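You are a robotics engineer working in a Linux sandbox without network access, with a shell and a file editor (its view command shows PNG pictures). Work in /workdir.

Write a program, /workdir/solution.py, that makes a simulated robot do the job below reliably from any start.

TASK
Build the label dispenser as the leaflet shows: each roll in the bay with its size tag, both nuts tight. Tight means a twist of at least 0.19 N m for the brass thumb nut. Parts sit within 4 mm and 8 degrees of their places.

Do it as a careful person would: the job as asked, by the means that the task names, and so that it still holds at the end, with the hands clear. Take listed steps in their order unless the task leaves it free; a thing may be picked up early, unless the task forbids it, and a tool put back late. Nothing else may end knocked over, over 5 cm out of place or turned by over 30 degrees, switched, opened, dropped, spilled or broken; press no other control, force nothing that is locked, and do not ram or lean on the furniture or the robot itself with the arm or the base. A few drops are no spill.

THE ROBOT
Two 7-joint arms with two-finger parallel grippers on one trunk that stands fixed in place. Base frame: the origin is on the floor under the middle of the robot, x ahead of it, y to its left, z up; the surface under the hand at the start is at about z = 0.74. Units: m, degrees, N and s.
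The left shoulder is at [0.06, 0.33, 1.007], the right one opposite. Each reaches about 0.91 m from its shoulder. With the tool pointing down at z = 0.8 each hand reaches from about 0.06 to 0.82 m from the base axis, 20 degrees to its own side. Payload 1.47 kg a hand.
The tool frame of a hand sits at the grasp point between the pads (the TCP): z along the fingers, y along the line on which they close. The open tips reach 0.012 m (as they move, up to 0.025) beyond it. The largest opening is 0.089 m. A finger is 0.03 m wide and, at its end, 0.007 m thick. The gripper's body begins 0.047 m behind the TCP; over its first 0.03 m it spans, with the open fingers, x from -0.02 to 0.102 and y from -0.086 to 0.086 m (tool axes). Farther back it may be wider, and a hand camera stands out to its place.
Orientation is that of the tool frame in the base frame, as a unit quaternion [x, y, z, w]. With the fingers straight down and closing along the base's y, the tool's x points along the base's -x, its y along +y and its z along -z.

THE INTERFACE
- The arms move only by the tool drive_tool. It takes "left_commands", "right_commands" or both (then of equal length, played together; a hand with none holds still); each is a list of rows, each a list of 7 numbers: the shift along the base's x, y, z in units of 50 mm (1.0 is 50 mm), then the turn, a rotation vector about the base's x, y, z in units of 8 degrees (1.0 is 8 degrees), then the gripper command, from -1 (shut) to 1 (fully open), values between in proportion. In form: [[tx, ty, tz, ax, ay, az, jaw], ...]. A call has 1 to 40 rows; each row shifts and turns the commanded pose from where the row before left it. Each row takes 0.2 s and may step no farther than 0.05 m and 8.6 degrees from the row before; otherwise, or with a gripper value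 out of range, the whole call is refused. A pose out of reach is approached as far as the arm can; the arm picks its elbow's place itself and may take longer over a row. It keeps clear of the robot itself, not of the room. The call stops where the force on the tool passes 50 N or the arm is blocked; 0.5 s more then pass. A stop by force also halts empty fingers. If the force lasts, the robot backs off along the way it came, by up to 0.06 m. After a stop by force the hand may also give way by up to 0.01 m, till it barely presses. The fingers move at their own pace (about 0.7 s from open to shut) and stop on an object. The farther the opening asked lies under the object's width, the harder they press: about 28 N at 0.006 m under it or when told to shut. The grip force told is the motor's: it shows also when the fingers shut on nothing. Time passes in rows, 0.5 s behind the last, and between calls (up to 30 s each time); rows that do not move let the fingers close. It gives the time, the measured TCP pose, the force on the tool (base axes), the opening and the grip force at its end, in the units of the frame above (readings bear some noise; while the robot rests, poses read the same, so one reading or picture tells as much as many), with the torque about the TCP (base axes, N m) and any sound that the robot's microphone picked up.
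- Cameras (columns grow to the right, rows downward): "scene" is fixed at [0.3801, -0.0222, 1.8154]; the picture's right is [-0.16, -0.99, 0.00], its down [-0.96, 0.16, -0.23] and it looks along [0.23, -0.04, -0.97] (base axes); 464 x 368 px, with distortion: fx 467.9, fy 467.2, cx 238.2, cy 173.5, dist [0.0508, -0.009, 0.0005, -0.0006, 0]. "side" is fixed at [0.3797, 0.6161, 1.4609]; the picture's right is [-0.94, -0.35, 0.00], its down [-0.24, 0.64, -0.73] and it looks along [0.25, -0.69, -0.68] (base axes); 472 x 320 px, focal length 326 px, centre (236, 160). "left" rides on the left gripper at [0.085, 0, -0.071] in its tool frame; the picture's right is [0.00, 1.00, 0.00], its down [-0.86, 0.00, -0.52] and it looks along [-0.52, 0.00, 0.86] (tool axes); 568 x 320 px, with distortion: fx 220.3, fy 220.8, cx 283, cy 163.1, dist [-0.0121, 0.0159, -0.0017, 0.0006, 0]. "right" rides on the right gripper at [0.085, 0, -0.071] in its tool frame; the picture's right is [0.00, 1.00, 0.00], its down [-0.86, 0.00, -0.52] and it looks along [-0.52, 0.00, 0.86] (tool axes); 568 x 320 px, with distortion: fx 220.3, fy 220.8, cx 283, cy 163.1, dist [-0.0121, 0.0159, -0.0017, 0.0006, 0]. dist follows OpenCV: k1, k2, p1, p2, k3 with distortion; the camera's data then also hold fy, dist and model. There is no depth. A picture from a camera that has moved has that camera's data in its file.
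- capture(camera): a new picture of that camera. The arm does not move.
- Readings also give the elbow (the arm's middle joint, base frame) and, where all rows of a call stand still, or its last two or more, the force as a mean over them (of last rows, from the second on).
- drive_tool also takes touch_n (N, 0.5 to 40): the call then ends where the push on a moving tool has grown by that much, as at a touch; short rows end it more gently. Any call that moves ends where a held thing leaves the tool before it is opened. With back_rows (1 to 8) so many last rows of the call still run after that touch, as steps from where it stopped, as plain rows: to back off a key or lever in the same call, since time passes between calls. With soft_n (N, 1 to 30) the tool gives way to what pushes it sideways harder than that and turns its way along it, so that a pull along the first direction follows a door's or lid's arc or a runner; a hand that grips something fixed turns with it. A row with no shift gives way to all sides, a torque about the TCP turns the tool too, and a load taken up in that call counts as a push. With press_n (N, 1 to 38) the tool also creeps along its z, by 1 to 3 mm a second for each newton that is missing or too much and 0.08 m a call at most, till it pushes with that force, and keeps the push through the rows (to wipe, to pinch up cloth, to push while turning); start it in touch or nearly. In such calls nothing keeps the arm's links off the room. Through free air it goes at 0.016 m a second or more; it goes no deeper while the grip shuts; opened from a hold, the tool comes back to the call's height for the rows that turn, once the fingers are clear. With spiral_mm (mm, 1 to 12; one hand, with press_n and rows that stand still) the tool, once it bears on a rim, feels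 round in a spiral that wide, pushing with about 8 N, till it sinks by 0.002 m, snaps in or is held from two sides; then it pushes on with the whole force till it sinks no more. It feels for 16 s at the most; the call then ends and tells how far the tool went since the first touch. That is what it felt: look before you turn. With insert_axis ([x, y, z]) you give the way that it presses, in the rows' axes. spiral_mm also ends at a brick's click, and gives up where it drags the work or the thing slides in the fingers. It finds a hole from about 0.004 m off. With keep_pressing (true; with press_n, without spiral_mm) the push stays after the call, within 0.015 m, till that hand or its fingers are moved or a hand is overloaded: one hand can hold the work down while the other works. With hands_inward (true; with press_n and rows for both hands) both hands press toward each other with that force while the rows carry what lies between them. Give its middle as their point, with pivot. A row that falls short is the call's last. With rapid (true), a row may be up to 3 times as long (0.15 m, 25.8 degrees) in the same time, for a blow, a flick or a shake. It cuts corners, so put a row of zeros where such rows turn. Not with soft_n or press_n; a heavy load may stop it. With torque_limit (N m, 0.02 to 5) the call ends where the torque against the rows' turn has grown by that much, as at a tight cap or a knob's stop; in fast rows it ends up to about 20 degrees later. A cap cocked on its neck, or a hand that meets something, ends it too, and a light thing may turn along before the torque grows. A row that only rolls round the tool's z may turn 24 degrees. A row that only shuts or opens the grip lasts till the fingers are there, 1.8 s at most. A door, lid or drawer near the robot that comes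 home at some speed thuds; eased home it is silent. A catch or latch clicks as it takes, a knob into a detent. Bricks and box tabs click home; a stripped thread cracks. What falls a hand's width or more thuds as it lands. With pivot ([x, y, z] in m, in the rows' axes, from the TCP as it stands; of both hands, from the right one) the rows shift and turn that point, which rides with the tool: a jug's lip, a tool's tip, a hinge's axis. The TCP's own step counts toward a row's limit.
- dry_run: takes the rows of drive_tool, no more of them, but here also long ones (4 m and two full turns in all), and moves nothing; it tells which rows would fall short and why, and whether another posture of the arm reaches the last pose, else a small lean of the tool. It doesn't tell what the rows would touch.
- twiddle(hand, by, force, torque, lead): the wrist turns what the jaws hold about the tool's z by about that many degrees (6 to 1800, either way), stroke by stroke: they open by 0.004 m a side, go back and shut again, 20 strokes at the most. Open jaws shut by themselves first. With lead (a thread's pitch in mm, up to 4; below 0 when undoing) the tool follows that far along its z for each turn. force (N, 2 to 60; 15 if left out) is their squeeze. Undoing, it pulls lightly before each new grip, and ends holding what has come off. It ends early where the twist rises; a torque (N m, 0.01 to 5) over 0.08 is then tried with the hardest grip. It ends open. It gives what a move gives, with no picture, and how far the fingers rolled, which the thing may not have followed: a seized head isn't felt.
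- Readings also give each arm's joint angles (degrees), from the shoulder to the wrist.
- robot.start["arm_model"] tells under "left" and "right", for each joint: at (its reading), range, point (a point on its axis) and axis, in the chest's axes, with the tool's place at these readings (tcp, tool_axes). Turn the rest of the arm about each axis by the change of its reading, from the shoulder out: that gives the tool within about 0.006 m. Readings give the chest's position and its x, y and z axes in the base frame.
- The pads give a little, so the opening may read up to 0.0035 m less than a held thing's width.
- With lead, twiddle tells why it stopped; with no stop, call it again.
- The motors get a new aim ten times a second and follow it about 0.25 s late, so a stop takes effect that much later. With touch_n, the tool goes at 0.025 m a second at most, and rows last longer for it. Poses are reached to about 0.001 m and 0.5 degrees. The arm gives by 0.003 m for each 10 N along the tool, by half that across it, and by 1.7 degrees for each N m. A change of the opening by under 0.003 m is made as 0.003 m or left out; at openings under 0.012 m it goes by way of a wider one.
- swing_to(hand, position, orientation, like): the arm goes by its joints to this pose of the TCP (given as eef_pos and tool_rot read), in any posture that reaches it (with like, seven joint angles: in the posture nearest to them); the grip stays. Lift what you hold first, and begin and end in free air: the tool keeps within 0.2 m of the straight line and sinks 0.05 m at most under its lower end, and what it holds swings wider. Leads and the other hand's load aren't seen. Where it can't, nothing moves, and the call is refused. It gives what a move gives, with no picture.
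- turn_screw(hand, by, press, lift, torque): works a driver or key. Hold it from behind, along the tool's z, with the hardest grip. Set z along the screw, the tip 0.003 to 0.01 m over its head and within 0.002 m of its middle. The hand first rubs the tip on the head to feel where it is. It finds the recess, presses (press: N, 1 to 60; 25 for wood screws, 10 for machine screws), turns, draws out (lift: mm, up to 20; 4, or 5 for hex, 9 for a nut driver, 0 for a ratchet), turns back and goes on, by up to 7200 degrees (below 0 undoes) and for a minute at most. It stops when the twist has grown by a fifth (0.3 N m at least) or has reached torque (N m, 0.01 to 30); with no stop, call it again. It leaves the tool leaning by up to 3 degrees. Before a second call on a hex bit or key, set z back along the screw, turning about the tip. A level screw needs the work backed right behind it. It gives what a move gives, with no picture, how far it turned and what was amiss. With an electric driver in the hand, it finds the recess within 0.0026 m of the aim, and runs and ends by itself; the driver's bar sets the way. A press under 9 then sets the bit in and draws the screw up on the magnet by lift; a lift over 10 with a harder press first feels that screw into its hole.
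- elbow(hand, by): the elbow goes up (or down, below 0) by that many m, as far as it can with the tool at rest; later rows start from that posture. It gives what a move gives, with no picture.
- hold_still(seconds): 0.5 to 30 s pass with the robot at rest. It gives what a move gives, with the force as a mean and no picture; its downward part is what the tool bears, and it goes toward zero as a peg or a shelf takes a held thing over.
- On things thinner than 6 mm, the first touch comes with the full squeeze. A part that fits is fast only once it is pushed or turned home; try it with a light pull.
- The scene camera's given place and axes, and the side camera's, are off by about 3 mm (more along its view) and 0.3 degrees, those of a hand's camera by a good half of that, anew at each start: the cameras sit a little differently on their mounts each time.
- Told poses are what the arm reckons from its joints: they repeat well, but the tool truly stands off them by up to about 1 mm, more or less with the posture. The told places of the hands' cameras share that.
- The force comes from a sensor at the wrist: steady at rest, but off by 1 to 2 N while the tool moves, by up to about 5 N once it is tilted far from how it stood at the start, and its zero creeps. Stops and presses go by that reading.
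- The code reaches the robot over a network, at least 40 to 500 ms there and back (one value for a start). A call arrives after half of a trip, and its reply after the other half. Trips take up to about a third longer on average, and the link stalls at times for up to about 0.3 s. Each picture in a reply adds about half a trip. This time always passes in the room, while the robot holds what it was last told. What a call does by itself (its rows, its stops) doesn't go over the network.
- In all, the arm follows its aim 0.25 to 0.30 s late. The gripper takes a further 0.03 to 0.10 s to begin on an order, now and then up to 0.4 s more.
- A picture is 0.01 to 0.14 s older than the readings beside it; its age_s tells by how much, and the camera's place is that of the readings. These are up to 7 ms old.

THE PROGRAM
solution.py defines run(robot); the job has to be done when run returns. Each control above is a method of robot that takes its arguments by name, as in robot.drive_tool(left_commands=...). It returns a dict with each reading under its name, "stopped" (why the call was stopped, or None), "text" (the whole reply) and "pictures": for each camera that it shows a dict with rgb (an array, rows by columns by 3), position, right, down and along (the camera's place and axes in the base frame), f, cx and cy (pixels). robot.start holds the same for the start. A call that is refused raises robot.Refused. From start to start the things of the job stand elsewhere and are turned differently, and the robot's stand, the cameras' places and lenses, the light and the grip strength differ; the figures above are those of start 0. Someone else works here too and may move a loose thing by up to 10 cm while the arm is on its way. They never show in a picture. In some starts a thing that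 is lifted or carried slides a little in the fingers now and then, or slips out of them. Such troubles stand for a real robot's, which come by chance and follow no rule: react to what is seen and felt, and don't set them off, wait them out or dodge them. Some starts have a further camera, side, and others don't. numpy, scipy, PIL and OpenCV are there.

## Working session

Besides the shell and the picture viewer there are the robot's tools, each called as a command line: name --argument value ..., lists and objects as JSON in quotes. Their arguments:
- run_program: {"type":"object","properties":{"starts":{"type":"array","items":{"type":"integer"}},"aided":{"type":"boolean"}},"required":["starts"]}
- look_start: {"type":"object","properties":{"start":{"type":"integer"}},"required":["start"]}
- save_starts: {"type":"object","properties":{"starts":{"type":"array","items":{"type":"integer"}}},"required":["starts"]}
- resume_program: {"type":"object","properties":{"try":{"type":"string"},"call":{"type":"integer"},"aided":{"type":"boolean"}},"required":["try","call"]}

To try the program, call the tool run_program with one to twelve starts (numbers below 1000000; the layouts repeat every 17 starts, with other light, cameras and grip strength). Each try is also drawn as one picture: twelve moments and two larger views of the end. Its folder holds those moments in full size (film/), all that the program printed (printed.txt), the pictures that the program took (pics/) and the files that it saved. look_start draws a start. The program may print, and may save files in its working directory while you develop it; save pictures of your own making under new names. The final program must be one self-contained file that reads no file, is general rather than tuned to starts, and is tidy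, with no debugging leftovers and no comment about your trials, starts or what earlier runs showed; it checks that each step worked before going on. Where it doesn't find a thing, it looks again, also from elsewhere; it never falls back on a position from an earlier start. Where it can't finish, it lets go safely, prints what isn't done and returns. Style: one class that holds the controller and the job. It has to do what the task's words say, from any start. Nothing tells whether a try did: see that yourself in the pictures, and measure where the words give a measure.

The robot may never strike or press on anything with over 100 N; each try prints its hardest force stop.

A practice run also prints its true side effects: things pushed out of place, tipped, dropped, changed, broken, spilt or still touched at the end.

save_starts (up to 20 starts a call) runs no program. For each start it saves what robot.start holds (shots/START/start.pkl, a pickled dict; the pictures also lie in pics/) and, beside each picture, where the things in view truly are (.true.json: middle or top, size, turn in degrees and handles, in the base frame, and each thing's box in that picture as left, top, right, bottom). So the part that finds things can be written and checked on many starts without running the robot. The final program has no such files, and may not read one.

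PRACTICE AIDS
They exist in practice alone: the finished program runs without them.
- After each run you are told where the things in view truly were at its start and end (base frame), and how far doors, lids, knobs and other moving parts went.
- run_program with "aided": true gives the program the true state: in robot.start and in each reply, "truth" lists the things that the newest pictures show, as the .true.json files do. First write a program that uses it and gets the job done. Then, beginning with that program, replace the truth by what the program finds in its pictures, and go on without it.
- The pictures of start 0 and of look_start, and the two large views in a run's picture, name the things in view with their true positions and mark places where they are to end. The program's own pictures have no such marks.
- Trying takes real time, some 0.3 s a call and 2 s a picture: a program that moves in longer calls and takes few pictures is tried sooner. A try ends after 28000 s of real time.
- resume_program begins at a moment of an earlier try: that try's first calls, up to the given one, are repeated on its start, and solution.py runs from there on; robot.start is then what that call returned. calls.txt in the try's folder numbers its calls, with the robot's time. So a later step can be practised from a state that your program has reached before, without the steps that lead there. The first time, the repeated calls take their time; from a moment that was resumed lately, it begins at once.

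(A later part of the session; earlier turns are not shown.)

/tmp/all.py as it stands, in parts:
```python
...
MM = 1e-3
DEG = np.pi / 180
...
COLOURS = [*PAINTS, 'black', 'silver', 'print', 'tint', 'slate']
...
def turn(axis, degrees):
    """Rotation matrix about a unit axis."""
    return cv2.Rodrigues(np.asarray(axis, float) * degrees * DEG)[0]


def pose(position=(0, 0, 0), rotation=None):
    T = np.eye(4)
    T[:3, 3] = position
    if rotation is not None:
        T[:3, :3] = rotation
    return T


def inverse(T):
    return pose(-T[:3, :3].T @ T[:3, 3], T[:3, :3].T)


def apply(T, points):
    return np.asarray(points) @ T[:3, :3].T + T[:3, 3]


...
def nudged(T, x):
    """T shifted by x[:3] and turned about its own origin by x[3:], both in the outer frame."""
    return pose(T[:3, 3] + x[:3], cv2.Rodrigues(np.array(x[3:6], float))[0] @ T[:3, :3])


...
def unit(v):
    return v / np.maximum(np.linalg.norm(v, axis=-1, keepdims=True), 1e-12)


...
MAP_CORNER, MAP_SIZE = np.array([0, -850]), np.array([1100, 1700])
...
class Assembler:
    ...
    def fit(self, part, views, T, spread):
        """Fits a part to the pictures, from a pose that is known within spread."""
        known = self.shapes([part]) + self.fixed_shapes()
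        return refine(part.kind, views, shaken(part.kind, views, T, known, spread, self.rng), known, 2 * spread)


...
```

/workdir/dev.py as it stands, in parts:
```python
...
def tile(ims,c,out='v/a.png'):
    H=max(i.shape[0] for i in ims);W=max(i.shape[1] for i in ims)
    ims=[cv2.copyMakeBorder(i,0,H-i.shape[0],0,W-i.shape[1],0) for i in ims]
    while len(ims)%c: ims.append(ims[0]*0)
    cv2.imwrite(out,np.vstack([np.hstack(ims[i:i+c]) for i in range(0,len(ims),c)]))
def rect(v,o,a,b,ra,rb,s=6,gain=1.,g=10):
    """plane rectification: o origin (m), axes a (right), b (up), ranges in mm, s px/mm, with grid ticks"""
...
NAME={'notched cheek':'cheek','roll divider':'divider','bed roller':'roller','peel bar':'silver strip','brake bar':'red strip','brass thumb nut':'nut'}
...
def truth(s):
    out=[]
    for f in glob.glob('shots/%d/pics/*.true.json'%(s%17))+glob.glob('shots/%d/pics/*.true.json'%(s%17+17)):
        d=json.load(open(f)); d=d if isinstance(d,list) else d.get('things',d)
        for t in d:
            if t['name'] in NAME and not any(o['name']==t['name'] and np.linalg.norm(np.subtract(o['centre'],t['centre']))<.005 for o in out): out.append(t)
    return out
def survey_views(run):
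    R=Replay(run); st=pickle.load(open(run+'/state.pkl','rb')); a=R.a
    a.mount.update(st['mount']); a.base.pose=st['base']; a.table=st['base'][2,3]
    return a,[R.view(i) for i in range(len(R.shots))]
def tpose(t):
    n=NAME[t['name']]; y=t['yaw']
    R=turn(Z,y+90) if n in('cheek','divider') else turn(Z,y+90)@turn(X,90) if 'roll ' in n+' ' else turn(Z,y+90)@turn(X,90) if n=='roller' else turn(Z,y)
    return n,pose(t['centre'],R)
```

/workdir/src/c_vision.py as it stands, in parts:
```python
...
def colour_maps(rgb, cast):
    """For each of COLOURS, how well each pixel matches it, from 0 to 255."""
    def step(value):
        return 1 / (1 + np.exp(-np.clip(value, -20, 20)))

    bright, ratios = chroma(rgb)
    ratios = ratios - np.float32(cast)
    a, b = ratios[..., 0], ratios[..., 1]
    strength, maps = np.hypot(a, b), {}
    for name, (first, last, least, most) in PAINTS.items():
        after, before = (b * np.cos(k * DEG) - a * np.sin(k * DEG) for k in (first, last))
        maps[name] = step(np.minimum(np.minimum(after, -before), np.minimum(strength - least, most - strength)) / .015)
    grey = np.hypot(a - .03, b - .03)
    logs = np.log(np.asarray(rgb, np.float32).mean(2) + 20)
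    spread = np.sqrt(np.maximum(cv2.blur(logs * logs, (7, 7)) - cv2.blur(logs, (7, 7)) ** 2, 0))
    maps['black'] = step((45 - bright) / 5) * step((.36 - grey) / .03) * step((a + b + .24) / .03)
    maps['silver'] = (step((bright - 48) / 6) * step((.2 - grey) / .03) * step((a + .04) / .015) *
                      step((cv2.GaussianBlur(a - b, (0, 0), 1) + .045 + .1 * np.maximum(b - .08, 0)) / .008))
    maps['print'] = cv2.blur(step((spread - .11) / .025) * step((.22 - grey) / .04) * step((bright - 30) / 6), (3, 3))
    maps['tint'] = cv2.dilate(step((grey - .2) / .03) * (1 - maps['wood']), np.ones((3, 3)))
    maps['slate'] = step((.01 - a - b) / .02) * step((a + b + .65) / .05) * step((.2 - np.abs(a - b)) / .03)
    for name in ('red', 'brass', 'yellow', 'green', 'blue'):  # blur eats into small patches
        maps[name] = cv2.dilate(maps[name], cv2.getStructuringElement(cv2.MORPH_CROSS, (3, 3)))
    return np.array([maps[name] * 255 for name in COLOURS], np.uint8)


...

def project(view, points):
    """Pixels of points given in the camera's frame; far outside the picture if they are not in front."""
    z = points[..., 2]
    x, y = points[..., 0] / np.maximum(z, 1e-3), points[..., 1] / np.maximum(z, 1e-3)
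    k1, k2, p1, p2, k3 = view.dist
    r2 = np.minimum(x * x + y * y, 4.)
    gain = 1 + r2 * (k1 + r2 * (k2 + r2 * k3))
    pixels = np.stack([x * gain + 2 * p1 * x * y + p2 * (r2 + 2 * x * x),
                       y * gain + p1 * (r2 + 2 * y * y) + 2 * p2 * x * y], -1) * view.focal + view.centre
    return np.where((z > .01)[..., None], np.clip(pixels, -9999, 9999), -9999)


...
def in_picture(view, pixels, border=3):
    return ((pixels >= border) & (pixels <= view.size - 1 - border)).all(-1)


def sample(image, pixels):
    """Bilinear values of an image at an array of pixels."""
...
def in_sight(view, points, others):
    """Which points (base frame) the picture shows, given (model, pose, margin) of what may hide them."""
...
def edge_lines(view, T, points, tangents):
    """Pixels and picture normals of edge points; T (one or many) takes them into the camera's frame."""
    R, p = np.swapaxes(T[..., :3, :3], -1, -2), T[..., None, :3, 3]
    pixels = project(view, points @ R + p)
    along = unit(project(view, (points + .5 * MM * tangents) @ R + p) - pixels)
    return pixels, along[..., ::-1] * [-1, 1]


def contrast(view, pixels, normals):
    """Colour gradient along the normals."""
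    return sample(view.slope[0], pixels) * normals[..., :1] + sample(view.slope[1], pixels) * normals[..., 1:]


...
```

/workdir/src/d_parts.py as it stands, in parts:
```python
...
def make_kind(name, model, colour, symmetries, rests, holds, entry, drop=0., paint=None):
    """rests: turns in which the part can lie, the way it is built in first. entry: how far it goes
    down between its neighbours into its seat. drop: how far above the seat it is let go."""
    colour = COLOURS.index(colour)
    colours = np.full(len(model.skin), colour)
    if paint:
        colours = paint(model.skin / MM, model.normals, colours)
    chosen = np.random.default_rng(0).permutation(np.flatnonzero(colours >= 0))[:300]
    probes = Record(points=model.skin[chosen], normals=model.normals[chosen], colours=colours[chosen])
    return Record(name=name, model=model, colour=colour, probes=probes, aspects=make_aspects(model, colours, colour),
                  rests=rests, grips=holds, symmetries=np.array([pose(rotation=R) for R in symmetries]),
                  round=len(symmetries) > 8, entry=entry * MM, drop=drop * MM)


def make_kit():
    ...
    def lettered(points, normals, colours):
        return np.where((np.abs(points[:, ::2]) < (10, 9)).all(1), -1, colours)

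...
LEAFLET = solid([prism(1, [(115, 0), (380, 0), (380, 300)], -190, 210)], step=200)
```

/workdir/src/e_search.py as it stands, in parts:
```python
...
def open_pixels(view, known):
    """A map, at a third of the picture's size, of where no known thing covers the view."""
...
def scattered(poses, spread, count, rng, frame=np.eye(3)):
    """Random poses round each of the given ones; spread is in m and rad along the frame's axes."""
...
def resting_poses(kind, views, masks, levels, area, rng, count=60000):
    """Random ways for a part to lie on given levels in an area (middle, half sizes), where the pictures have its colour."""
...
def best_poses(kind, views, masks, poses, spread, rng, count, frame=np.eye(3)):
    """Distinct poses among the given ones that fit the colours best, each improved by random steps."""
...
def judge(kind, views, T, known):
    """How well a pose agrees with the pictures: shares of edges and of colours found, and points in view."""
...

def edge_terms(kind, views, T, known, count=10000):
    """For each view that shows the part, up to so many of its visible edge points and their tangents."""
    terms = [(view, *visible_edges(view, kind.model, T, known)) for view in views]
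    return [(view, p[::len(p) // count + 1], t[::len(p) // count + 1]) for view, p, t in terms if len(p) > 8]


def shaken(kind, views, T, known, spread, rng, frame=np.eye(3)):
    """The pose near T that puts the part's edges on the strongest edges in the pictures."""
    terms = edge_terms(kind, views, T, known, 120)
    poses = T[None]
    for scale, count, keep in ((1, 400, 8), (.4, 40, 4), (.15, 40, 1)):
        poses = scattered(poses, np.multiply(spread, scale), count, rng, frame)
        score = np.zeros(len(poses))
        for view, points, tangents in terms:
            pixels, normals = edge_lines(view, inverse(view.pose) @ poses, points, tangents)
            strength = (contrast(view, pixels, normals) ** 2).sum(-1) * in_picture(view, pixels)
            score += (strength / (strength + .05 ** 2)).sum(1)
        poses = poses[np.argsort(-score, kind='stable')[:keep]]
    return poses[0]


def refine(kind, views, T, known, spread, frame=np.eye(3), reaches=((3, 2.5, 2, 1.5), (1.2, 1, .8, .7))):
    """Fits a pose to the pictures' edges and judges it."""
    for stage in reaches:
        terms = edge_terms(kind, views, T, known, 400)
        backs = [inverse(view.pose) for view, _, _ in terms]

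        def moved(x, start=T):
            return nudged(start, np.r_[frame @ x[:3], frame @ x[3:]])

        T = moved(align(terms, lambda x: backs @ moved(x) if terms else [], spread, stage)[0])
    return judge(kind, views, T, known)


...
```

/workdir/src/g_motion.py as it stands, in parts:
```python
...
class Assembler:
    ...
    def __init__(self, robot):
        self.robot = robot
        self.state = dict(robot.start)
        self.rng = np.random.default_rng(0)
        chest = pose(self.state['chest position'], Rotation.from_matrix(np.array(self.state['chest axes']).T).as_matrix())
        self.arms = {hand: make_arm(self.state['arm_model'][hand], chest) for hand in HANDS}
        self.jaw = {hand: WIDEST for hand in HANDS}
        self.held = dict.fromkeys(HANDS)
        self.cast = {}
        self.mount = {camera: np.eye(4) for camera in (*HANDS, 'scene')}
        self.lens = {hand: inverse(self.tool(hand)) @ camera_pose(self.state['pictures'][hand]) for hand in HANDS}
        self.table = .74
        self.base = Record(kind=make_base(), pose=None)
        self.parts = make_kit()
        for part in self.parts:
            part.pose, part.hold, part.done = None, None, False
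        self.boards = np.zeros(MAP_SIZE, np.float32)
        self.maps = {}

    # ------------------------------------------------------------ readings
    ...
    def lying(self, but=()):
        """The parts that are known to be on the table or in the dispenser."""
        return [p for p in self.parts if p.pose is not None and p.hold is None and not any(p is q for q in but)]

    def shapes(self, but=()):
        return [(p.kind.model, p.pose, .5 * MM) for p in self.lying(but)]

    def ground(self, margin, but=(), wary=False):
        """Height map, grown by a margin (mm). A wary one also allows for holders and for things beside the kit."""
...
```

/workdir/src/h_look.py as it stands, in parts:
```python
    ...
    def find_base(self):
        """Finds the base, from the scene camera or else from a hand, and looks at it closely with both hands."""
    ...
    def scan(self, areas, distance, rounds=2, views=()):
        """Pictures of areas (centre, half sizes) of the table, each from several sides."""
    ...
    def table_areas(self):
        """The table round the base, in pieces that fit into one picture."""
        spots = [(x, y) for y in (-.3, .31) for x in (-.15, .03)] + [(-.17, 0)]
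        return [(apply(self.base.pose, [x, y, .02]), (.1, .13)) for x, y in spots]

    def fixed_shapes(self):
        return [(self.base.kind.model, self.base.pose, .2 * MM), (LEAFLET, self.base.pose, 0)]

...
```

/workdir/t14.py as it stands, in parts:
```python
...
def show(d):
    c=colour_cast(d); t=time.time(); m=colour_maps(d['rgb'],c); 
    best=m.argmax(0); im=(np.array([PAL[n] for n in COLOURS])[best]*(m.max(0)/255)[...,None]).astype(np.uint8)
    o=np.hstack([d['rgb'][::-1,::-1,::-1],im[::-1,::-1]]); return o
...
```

View /workdir/v/a.png

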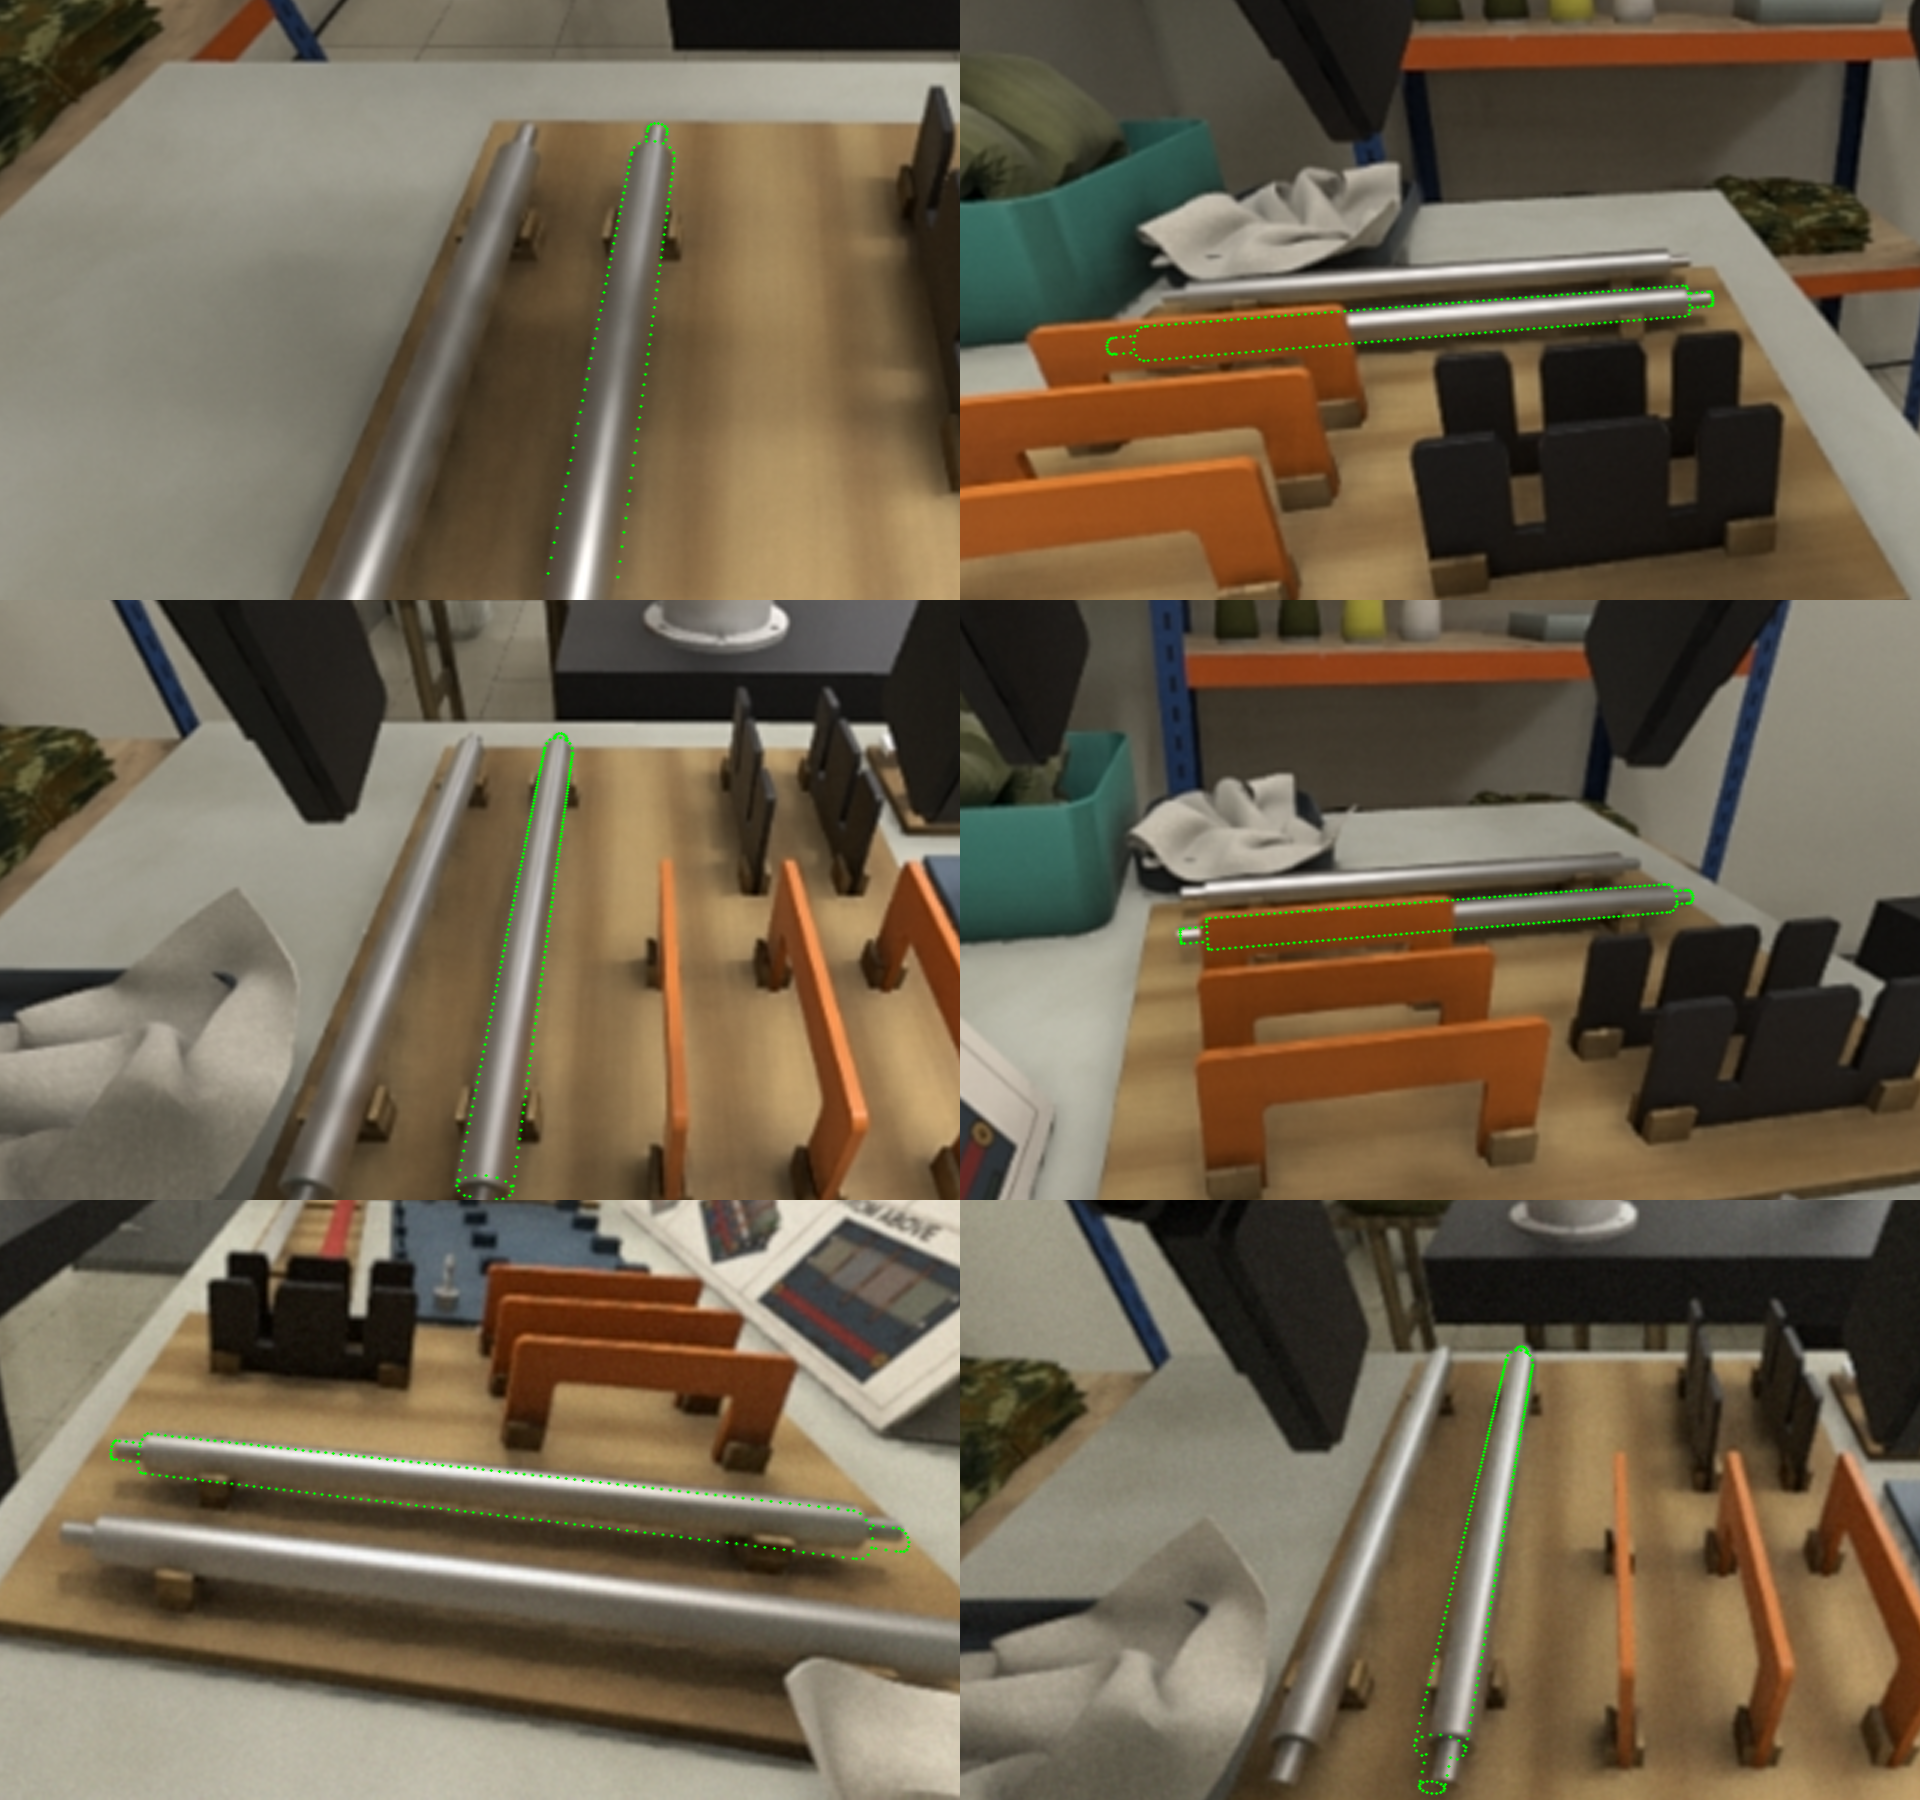

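```bash
cd /workdir && export OMP_NUM_THREADS=1 OPENBLAS_NUM_THREADS=1 && cat > t31.py <<'E'
from dev import *
for s in (15,9,4):
    a,V=survey_views('runs/013_start%d'%s); TR=[tpose(t) for t in truth(s)]; views=[v for v in V if v.hand]
    for n,T in TR:
        p=next((p for p in a.parts if p.kind.name==n and p.pose is None)); p.pose=T
    S0=[v.slope for v in views]
    for w in ((1,1,1),(.5,1.3,1.3),(.25,1.5,1.5),(0,1.5,1.5)):
        for v,s0 in zip(views,S0): v.slope=[x*np.float32(w) for x in s0]
        line='%d %s'%(s,w)
        for p in a.parts[2:4]:
            for k in range(2):
                T=nudged(p.pose,np.r_[a.rng.normal(size=3)*.002,0,0,0]); f=a.fit(p,views,T,np.array([2*MM,2*MM,1.5*MM,.3*DEG,.3*DEG,1*DEG]))
                line+=' | %5.1f %5.1f %5.1f e%.2f'%(*(f.pose-p.pose)[:3,3]*1000,f.edges)
        print(line)
E
python t31.py
```

```text
15 (1, 1, 1) |   0.6  -0.7  -1.2 e0.67 |   0.6  -0.7  -1.2 e0.67 |  -0.1  -1.7  -2.0 e0.64 |  -1.9  -9.2  -4.8 e0.76
15 (0.5, 1.3, 1.3) |   0.5  -1.0  -1.4 e0.68 |   0.5  -1.0  -1.4 e0.69 |  -0.3  -2.6  -3.6 e0.63 |  -0.2  -2.6  -3.6 e0.63
15 (0.25, 1.5, 1.5) |   0.3  -1.4  -1.7 e0.70 |   0.3  -1.4  -1.7 e0.70 |  -0.2  -2.7  -3.7 e0.63 |  -1.4  -2.8  -3.8 e0.62
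15 (0, 1.5, 1.5) |   0.8  -1.3  -0.7 e0.58 |   0.8  -1.3  -0.7 e0.58 |  -0.5  -2.8  -3.8 e0.48 |  -0.5  -2.8  -3.8 e0.47
9 (1, 1, 1) |  -1.1   0.8  -0.1 e0.61 |  -1.1   0.8   0.1 e0.62 |  -1.6  -0.6  -1.8 e0.61 |  -1.7   4.8  -6.0 e0.67
9 (0.5, 1.3, 1.3) |  -0.9   0.3  -0.5 e0.64 |  -0.9   0.3  -0.5 e0.65 |  -1.3  -0.8  -2.5 e0.59 |  -1.3  -0.9  -2.5 e0.59
9 (0.25, 1.5, 1.5) |  -0.8   0.1  -0.3 e0.70 |  -0.8   0.1  -0.3 e0.70 |  -1.2  -0.8  -2.1 e0.66 |  -1.2  -0.8  -2.1 e0.66
9 (0, 1.5, 1.5) |  -0.7   0.2   0.1 e0.66 |  -0.7   0.2   0.1 e0.66 |  -1.1  -0.2  -1.0 e0.56 |  -1.0  -0.2  -0.8 e0.57
4 (1, 1, 1) |   1.0   3.4  -1.9 e0.56 |   1.2  -0.8   1.1 e0.61 |   1.5  -1.2   2.2 e0.67 |   1.0   2.9  -1.4 e0.59
4 (0.5, 1.3, 1.3) |   1.2  -0.6   1.4 e0.55 |   1.2  -0.6   1.4 e0.55 |   1.8  -1.1   2.3 e0.64 |   1.1   3.0  -1.1 e0.59
4 (0.25, 1.5, 1.5) |   1.2   2.4   0.1 e0.52 |   1.3   2.4   0.1 e0.52 |   1.1   3.2  -0.5 e0.63 |   1.1   3.2  -0.5 e0.63
4 (0, 1.5, 1.5) |   1.2   2.4   0.3 e0.51 |   1.2   2.4   0.3 e0.51 |   1.4   3.3  -0.2 e0.59 |   1.4   3.3  -0.2 e0.59
```

```bash
cd /workdir && export OMP_NUM_THREADS=1 OPENBLAS_NUM_THREADS=1 && cat > t32.py <<'E'
from dev import *
ims=[]
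for s,i in ((15,11),(15,12),(9,11)):
    a,V=survey_views('runs/013_start%d'%s); v=V[i]; o=apply(a.base.pose,[-.115,.295,.024])
    ims.append(rect(v,o,-Y,Z,(-125,125),(-22,22),s=7,g=10))
    v.rgb=np.stack([v.colours[COLOURS.index(c)] for c in ('red','green','blue')],-1)|v.colours[COLOURS.index('yellow')][...,None]*np.uint8([1,1,0])
    ims.append(rect(v,o,-Y,Z,(-125,125),(-22,22),s=7,g=100))
tile(ims,1)
E
python t32.py
```

```text
(no output)
```

View /workdir/v/a.png

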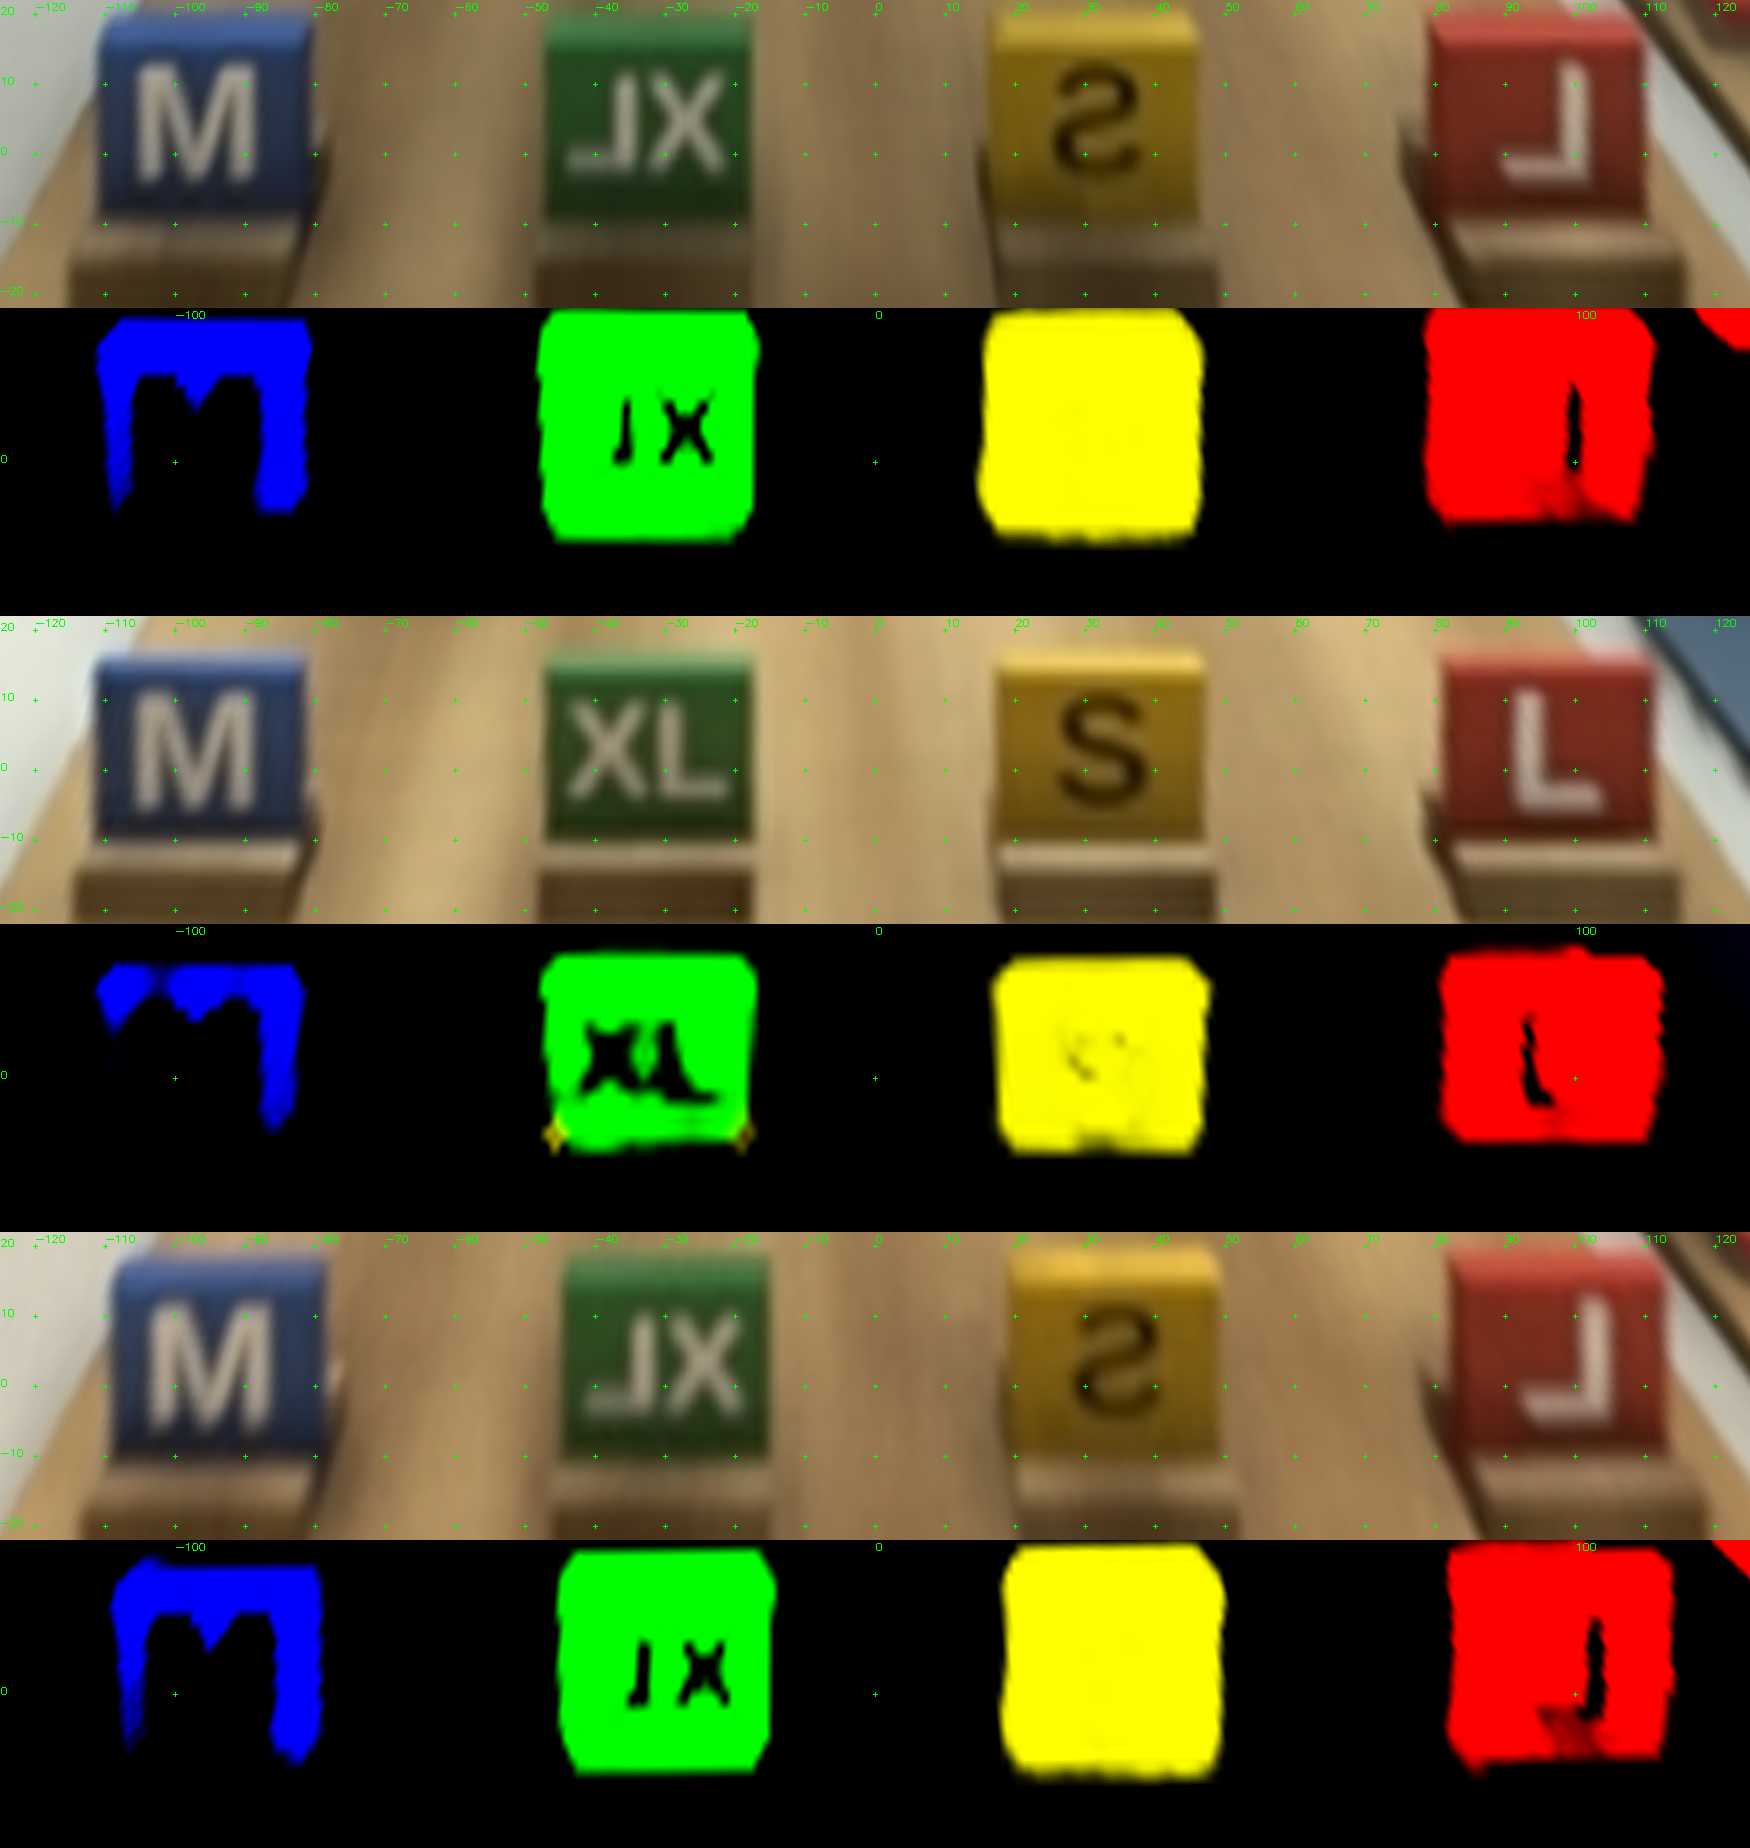

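```bash
cd /workdir && export OMP_NUM_THREADS=1 OPENBLAS_NUM_THREADS=1 && python - <<'E'
s=open('src/d_parts.py').read()
s=s.replace("return np.where((np.abs(points[:, ::2]) < (10, 9)).all(1), -1, colours)","return np.where((points[:, 2] < -8) | (np.abs(points[:, 0]) < 9) & (points[:, 2] < 12), -1, colours)")
s=s.replace('''                  round=len(symmetries) > 8, entry=entry * MM, drop=drop * MM)''','''                  round=len(symmetries) > 8, glossy=name == 'roller', entry=entry * MM, drop=drop * MM,
                  length=np.eye(3)[np.ptp(model.corners, axis=0).argmax()])''')
open('src/d_parts.py','w').write(s)
s=open('src/c_vision.py').read()
s=s.replace('''        after, before = (b''','''        least = least * np.clip(.45 + bright / 150, 0, 1) if name == 'blue' else least
        after, before = (b''')
s=s.replace('''def project(view''','''def dulled(view):
    """A view in which colour counts for more than brightness, for things with highlights."""
    return Record(**{**vars(view), 'slope': [cv2.transform(image, np.diag([.3, 1.5, 1.5])) for image in view.slope]})


def project(view''')
open('src/c_vision.py','w').write(s)
s=open('src/e_search.py').read()
a=s.index('def shaken'); b=s.index('def refine')
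s=s[:a]+'''def edge_score(terms, poses):
    """For many poses at once, how much of the part's edges falls on edges in the pictures."""
    score = np.zeros(len(poses))
    for view, points, tangents in terms:
        if len(points):
            pixels, normals = edge_lines(view, inverse(view.pose) @ poses, points, tangents)
            strength = (contrast(view, pixels, normals) ** 2).sum(-1) * in_picture(view, pixels)
            score += (strength / (strength + .05 ** 2)).sum(1)
    return score


def shaken(kind, views, T, known, spread, rng, frame=np.eye(3)):
    """The pose near T with the best edge score."""
    terms = edge_terms(kind, views, T, known, 120)
    poses = T[None]
    for scale, count, keep in ((1, 400, 8), (.4, 40, 4), (.15, 40, 1)):
        poses = scattered(poses, np.multiply(spread, scale), count, rng, frame)
        poses = poses[np.argsort(-edge_score(terms, poses), kind='stable')[:keep]]
    return poses[0]


def slid(kind, views, T, known, reach):
    """A long part slid along itself, by reach at most, to where its ends and holes show."""
    terms = []
    for view, points, tangents in edge_terms(kind, views, T, known):
        across = np.abs(tangents @ kind.length) < .6
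        terms.append((view, points[across], tangents[across]))
    shifts = np.linspace(-reach, reach, 2 * int(reach / MM) + 1)
    poses = np.array([T @ pose(shift * kind.length) for shift in shifts])
    return poses[((edge_score(terms, poses) + 1) * (1 - .2 * np.abs(shifts) / reach)).argmax()]


'''+s[b:]
open('src/e_search.py','w').write(s)
s=open('src/h_look.py').read()
a=s.index('    def fixed_shapes')
s=s[:a]+'''    def map_table(self, views):
        """Notes where the trays are, and where table and trays are bare and smooth."""
        x, y = np.meshgrid(*(np.arange(2, n, 4) + corner for n, corner in zip(MAP_SIZE, MAP_CORNER)), indexing='ij')
        middle, half = self.work_area()
        inside = (np.abs(x * MM - middle[0]) < half[0]) & (np.abs(y * MM - middle[1]) < half[1])
        points = np.c_[x[inside] * MM, y[inside] * MM, np.full(inside.sum(), self.table + 7 * MM)]
        known = [(model, T, 2 * MM) for model, T, _ in self.shapes() + self.fixed_shapes()]
        sums = np.zeros((3, len(points)))
        for view in views:
            rays = points - view.pose[:3, 3]
            weight = np.maximum(-unit(rays)[:, 2] - .3, 0) / (rays ** 2).sum(1) * in_sight(view, points, known)
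            pixels = project(view, apply(inverse(view.pose), points))
            slope = np.sqrt(sum(sample(image, pixels) ** 2 for image in view.slope).sum(1))
            sums += weight * [np.ones(len(points)), sample(view.colours[COLOURS.index('wood')], pixels) / 255, np.minimum(slope, .06)]
        seen = sums[0] > 1
        for grid, values in ((self.wood, sums[1] > .3 * sums[0]), (self.bare, sums[2] < .022 * sums[0])):
            grid[inside] = np.where(seen, values, grid[inside])
        trays = cv2.morphologyEx(self.wood, cv2.MORPH_OPEN, np.ones((2, 2)))
        trays = cv2.morphologyEx(trays, cv2.MORPH_CLOSE, np.ones((5, 5)))
        self.boards = np.kron(trays, np.full((4, 4), 8 * MM, np.float32))

    # ------------------------------------------------------------ finding the parts

    def work_area(self):
        """Middle and half sizes of the table's part that the kit is spread over."""
        return apply(self.base.pose, -.02 * X), (.235, .59)

    def fixed_shapes(self):
        return [(self.base.kind.model, self.base.pose, .2 * MM), (LEAFLET, self.base.pose, 0)]

    def fit(self, part, views, T, spread, frame=np.eye(3), slide=.012):
        """Fits a part to the pictures, from a pose that is known within spread (along the frame's axes)."""
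        kind, known = part.kind, self.shapes([part]) + self.fixed_shapes()
        views = [dulled(view) for view in views] if kind.glossy else views
        T = shaken(kind, views, T, known, spread, self.rng, frame)
        if kind.model.radius > .1:
            T = slid(kind, views, refine(kind, views, T, known, spread, frame, ((2, 1.5, 1),)).pose, known, slide)
        return refine(kind, views, T, known, 2 * spread, frame)

    def fit_loose(self, part, views, T, slide=.012):
        """Fits a part that lies about; a round one is also tried the other way round."""
        swing = min(7 * DEG, 2.5 * MM / part.kind.model.radius)
        spread = np.array([2 * MM, 2 * MM, 1.5 * MM, swing / 3, swing / 3, swing])
        fit = self.fit(part, views, T, spread, slide=slide)
        if len(part.kind.symmetries) == 24:
            flipped = self.fit(part, views, fit.pose @ pose(rotation=turn(X, 180)), spread)
            return max(fit, flipped, key=lambda fit: fit.quality)
        return fit

    def search(self, part, views, area=None, on_base=False):
        """Looks for a part in pictures, leaving out what other parts account for. Tells whether it is there."""
        kind = part.kind
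        masks = [open_pixels(view, self.shapes([part]) + self.fixed_shapes()[on_base:]) for view in views]
        levels = self.table + np.array([0, 8, 8, 16] + [8, 21, 28, 38, 62] * on_base) * MM
        guesses = resting_poses(kind, views, masks, levels, area or self.work_area(), self.rng)
        swing = min(25 * DEG, 8 * MM / kind.model.radius)
        spread = np.array([6 * MM, 6 * MM, 2 * MM, swing / 3, swing / 3, swing])
        best = None
        for T in best_poses(kind, views, masks, guesses, spread, self.rng, 5):
            fit = self.fit_loose(part, views, T, .045)
            if convincing(fit) and (not best or fit.quality > best.quality):
                best = fit
            if best and best.edges > .64 and best.colour > .6:
                break
        if best:
            part.pose = best.pose
        return bool(best)

    def survey(self):
        """Finds the base, the parts and the trays. What doesn't show is looked for again from other sides."""
        views = self.find_base()
        order = ('roll', 'red strip', 'divider', 'cheek', 'silver strip', 'roller', 'tag', 'nut')
        for rounds in (2, 1, 1):
            views += self.scan(self.table_areas(), .24, rounds, views)
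            for name, part in product(order, self.parts):
                if part.kind.name.endswith(name) and part.pose is None:
                    self.search(part, views)
            if len(self.lying()) == len(self.parts):
                break
        self.map_table(views)
'''
open('src/h_look.py','w').write(s)
s=open('src/e_search.py').read()
s=s.replace('''def edge_terms''','''def convincing(fit):
    return fit.edges > .5 and fit.colour > .4 and fit.seen > .4


def edge_terms''')
open('src/e_search.py','w').write(s)
s=open('src/g_motion.py').read()
s=s.replace("        self.maps = {}\n","        self.wood, self.bare = np.ones(MAP_SIZE // 4, np.uint8), np.zeros(MAP_SIZE // 4, np.uint8)\n        self.maps = {}\n",1)
open('src/g_motion.py','w').write(s)
E
cat > t25.py <<'E'
from dev import *
for run in sys.argv[1:]:
    s=int(run.split('start')[-1]); a,V=survey_views(run); TR=truth(s)
    views=[v for v in V if v.hand]; t0=time.time(); line=''
    order = ('roll', 'red strip', 'divider', 'cheek', 'silver strip', 'roller', 'tag', 'nut')
    for name,part in product(order,a.parts):
        if not part.kind.name.endswith(name): continue
        if not a.search(part,views): line+=' | %s NONE'%part.kind.name; continue
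        f=judge(part.kind,[dulled(v) for v in views] if part.kind.glossy else views,part.pose,a.shapes([part])+a.fixed_shapes())
        c=[np.array(x['centre']) for x in TR if NAME[x['name']]==part.kind.name]
        e=min((f.pose[:3,3]-x for x in c),key=np.linalg.norm)*1000 if c else (f.pose[:3,3]-a.base.pose[:3,3])*1000
        line+=' | %s %d/%d %s'%(part.kind.name,f.edges*100,f.colour*100,'%.1f'%np.linalg.norm(e) if c and np.linalg.norm(e)<3 else '(%d %d %d)'%tuple(e))
    t1=time.time(); a.map_table(views); print(run,'%.0fs %.1fs'%(t1-t0,time.time()-t1),line)
    im=np.stack([a.bare*200,a.wood*100,(a.boards[::4,::4]>0)*120],-1).astype(np.uint8); g=a.ground(0)[::4,::4]-a.table; im[g>.01]=np.clip(g[g>.01]*3000,0,255)[:,None]
    cv2.imwrite('v/m%d.png'%s,cv2.resize(im[::-1,::-1][60:225,40:400],None,fx=2.5,fy=2.5,interpolation=0))
    pickle.dump(dict(poses=[p.pose for p in a.parts],wood=a.wood,bare=a.bare),open(run+'/found.pkl','wb'))
E
python t25.py runs/013_start15 runs/013_start4 & python t25.py runs/013_start9; wait; python -c "
from dev import *
tile([cv2.imread('v/m%d.png'%s) for s in (15,4,9)],2)"
```

```text
runs/013_start9 59s 1.4s  | S roll 74/73 1.0 | M roll 60/68 1.0 | L roll 69/87 2.0 | XL roll 72/82 0.8 | red strip 70/99 (-139 0 18) | divider 67/84 1.9 | divider 70/88 1.9 | divider 74/77 2.3 | cheek 68/65 0.9 | cheek 70/65 1.3 | silver strip 69/71 (-189 0 17) | roller 64/61 (-1 -1 -2) | roller 70/63 1.4 | S tag 72/81 1.4 | M tag 69/48 1.5 | L tag 68/83 1.3 | XL tag 66/76 1.4 | nut 72/84 (-197 237 16) | nut 69/78 (-219 414 12)
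runs/013_start15 57s 1.2s  | S roll 73/62 0.3 | M roll 71/79 0.3 | L roll 71/91 0.3 | XL roll 76/86 0.2 | red strip 72/99 (-139 0 18) | divider 74/87 0.9 | divider 72/92 0.8 | divider 78/87 1.0 | cheek 68/71 1.0 | cheek 68/65 1.1 | silver strip 73/79 (-189 0 18) | roller 70/66 2.2 | roller 64/63 (0 -2 -3) | S tag 76/79 1.7 | M tag 73/53 0.5 | L tag 72/81 1.4 | XL tag 80/75 1.0 | nut 64/63 (39 436 10) | nut 69/81 (-221 337 12)
runs/013_start4 71s 1.4s  | S roll 63/44 0.4 | M roll 61/77 0.8 | L roll 64/87 0.7 | XL roll 73/85 1.4 | red strip 71/96 (-138 0 18) | divider 67/89 (1 2 0) | divider 63/83 2.0 | divider 64/89 2.7 | cheek 63/66 (1 2 0) | cheek 64/59 2.8 | silver strip 70/69 (-188 0 18) | roller 62/67 (1 3 0) | roller NONE | S tag 69/62 2.0 | M tag 66/42 1.2 | L tag 66/69 0.8 | XL tag 71/64 1.0 | nut 73/87 (-171 209 16) | nut 76/61 (-204 383 15)/tmp/all.py:116: RuntimeWarning: Mean of empty slice.
  chosen, distance = [], np.linalg.norm(points - points.mean(0), axis=1) + 1
numpy/_core/_methods.py:136: RuntimeWarning: invalid value encountered in divide
  ret = um.true_divide(
/tmp/all.py:116: RuntimeWarning: Mean of empty slice.
  chosen, distance = [], np.linalg.norm(points - points.mean(0), axis=1) + 1
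numpy/_core/_methods.py:136: RuntimeWarning: invalid value encountered in divide
  ret = um.true_divide(
```

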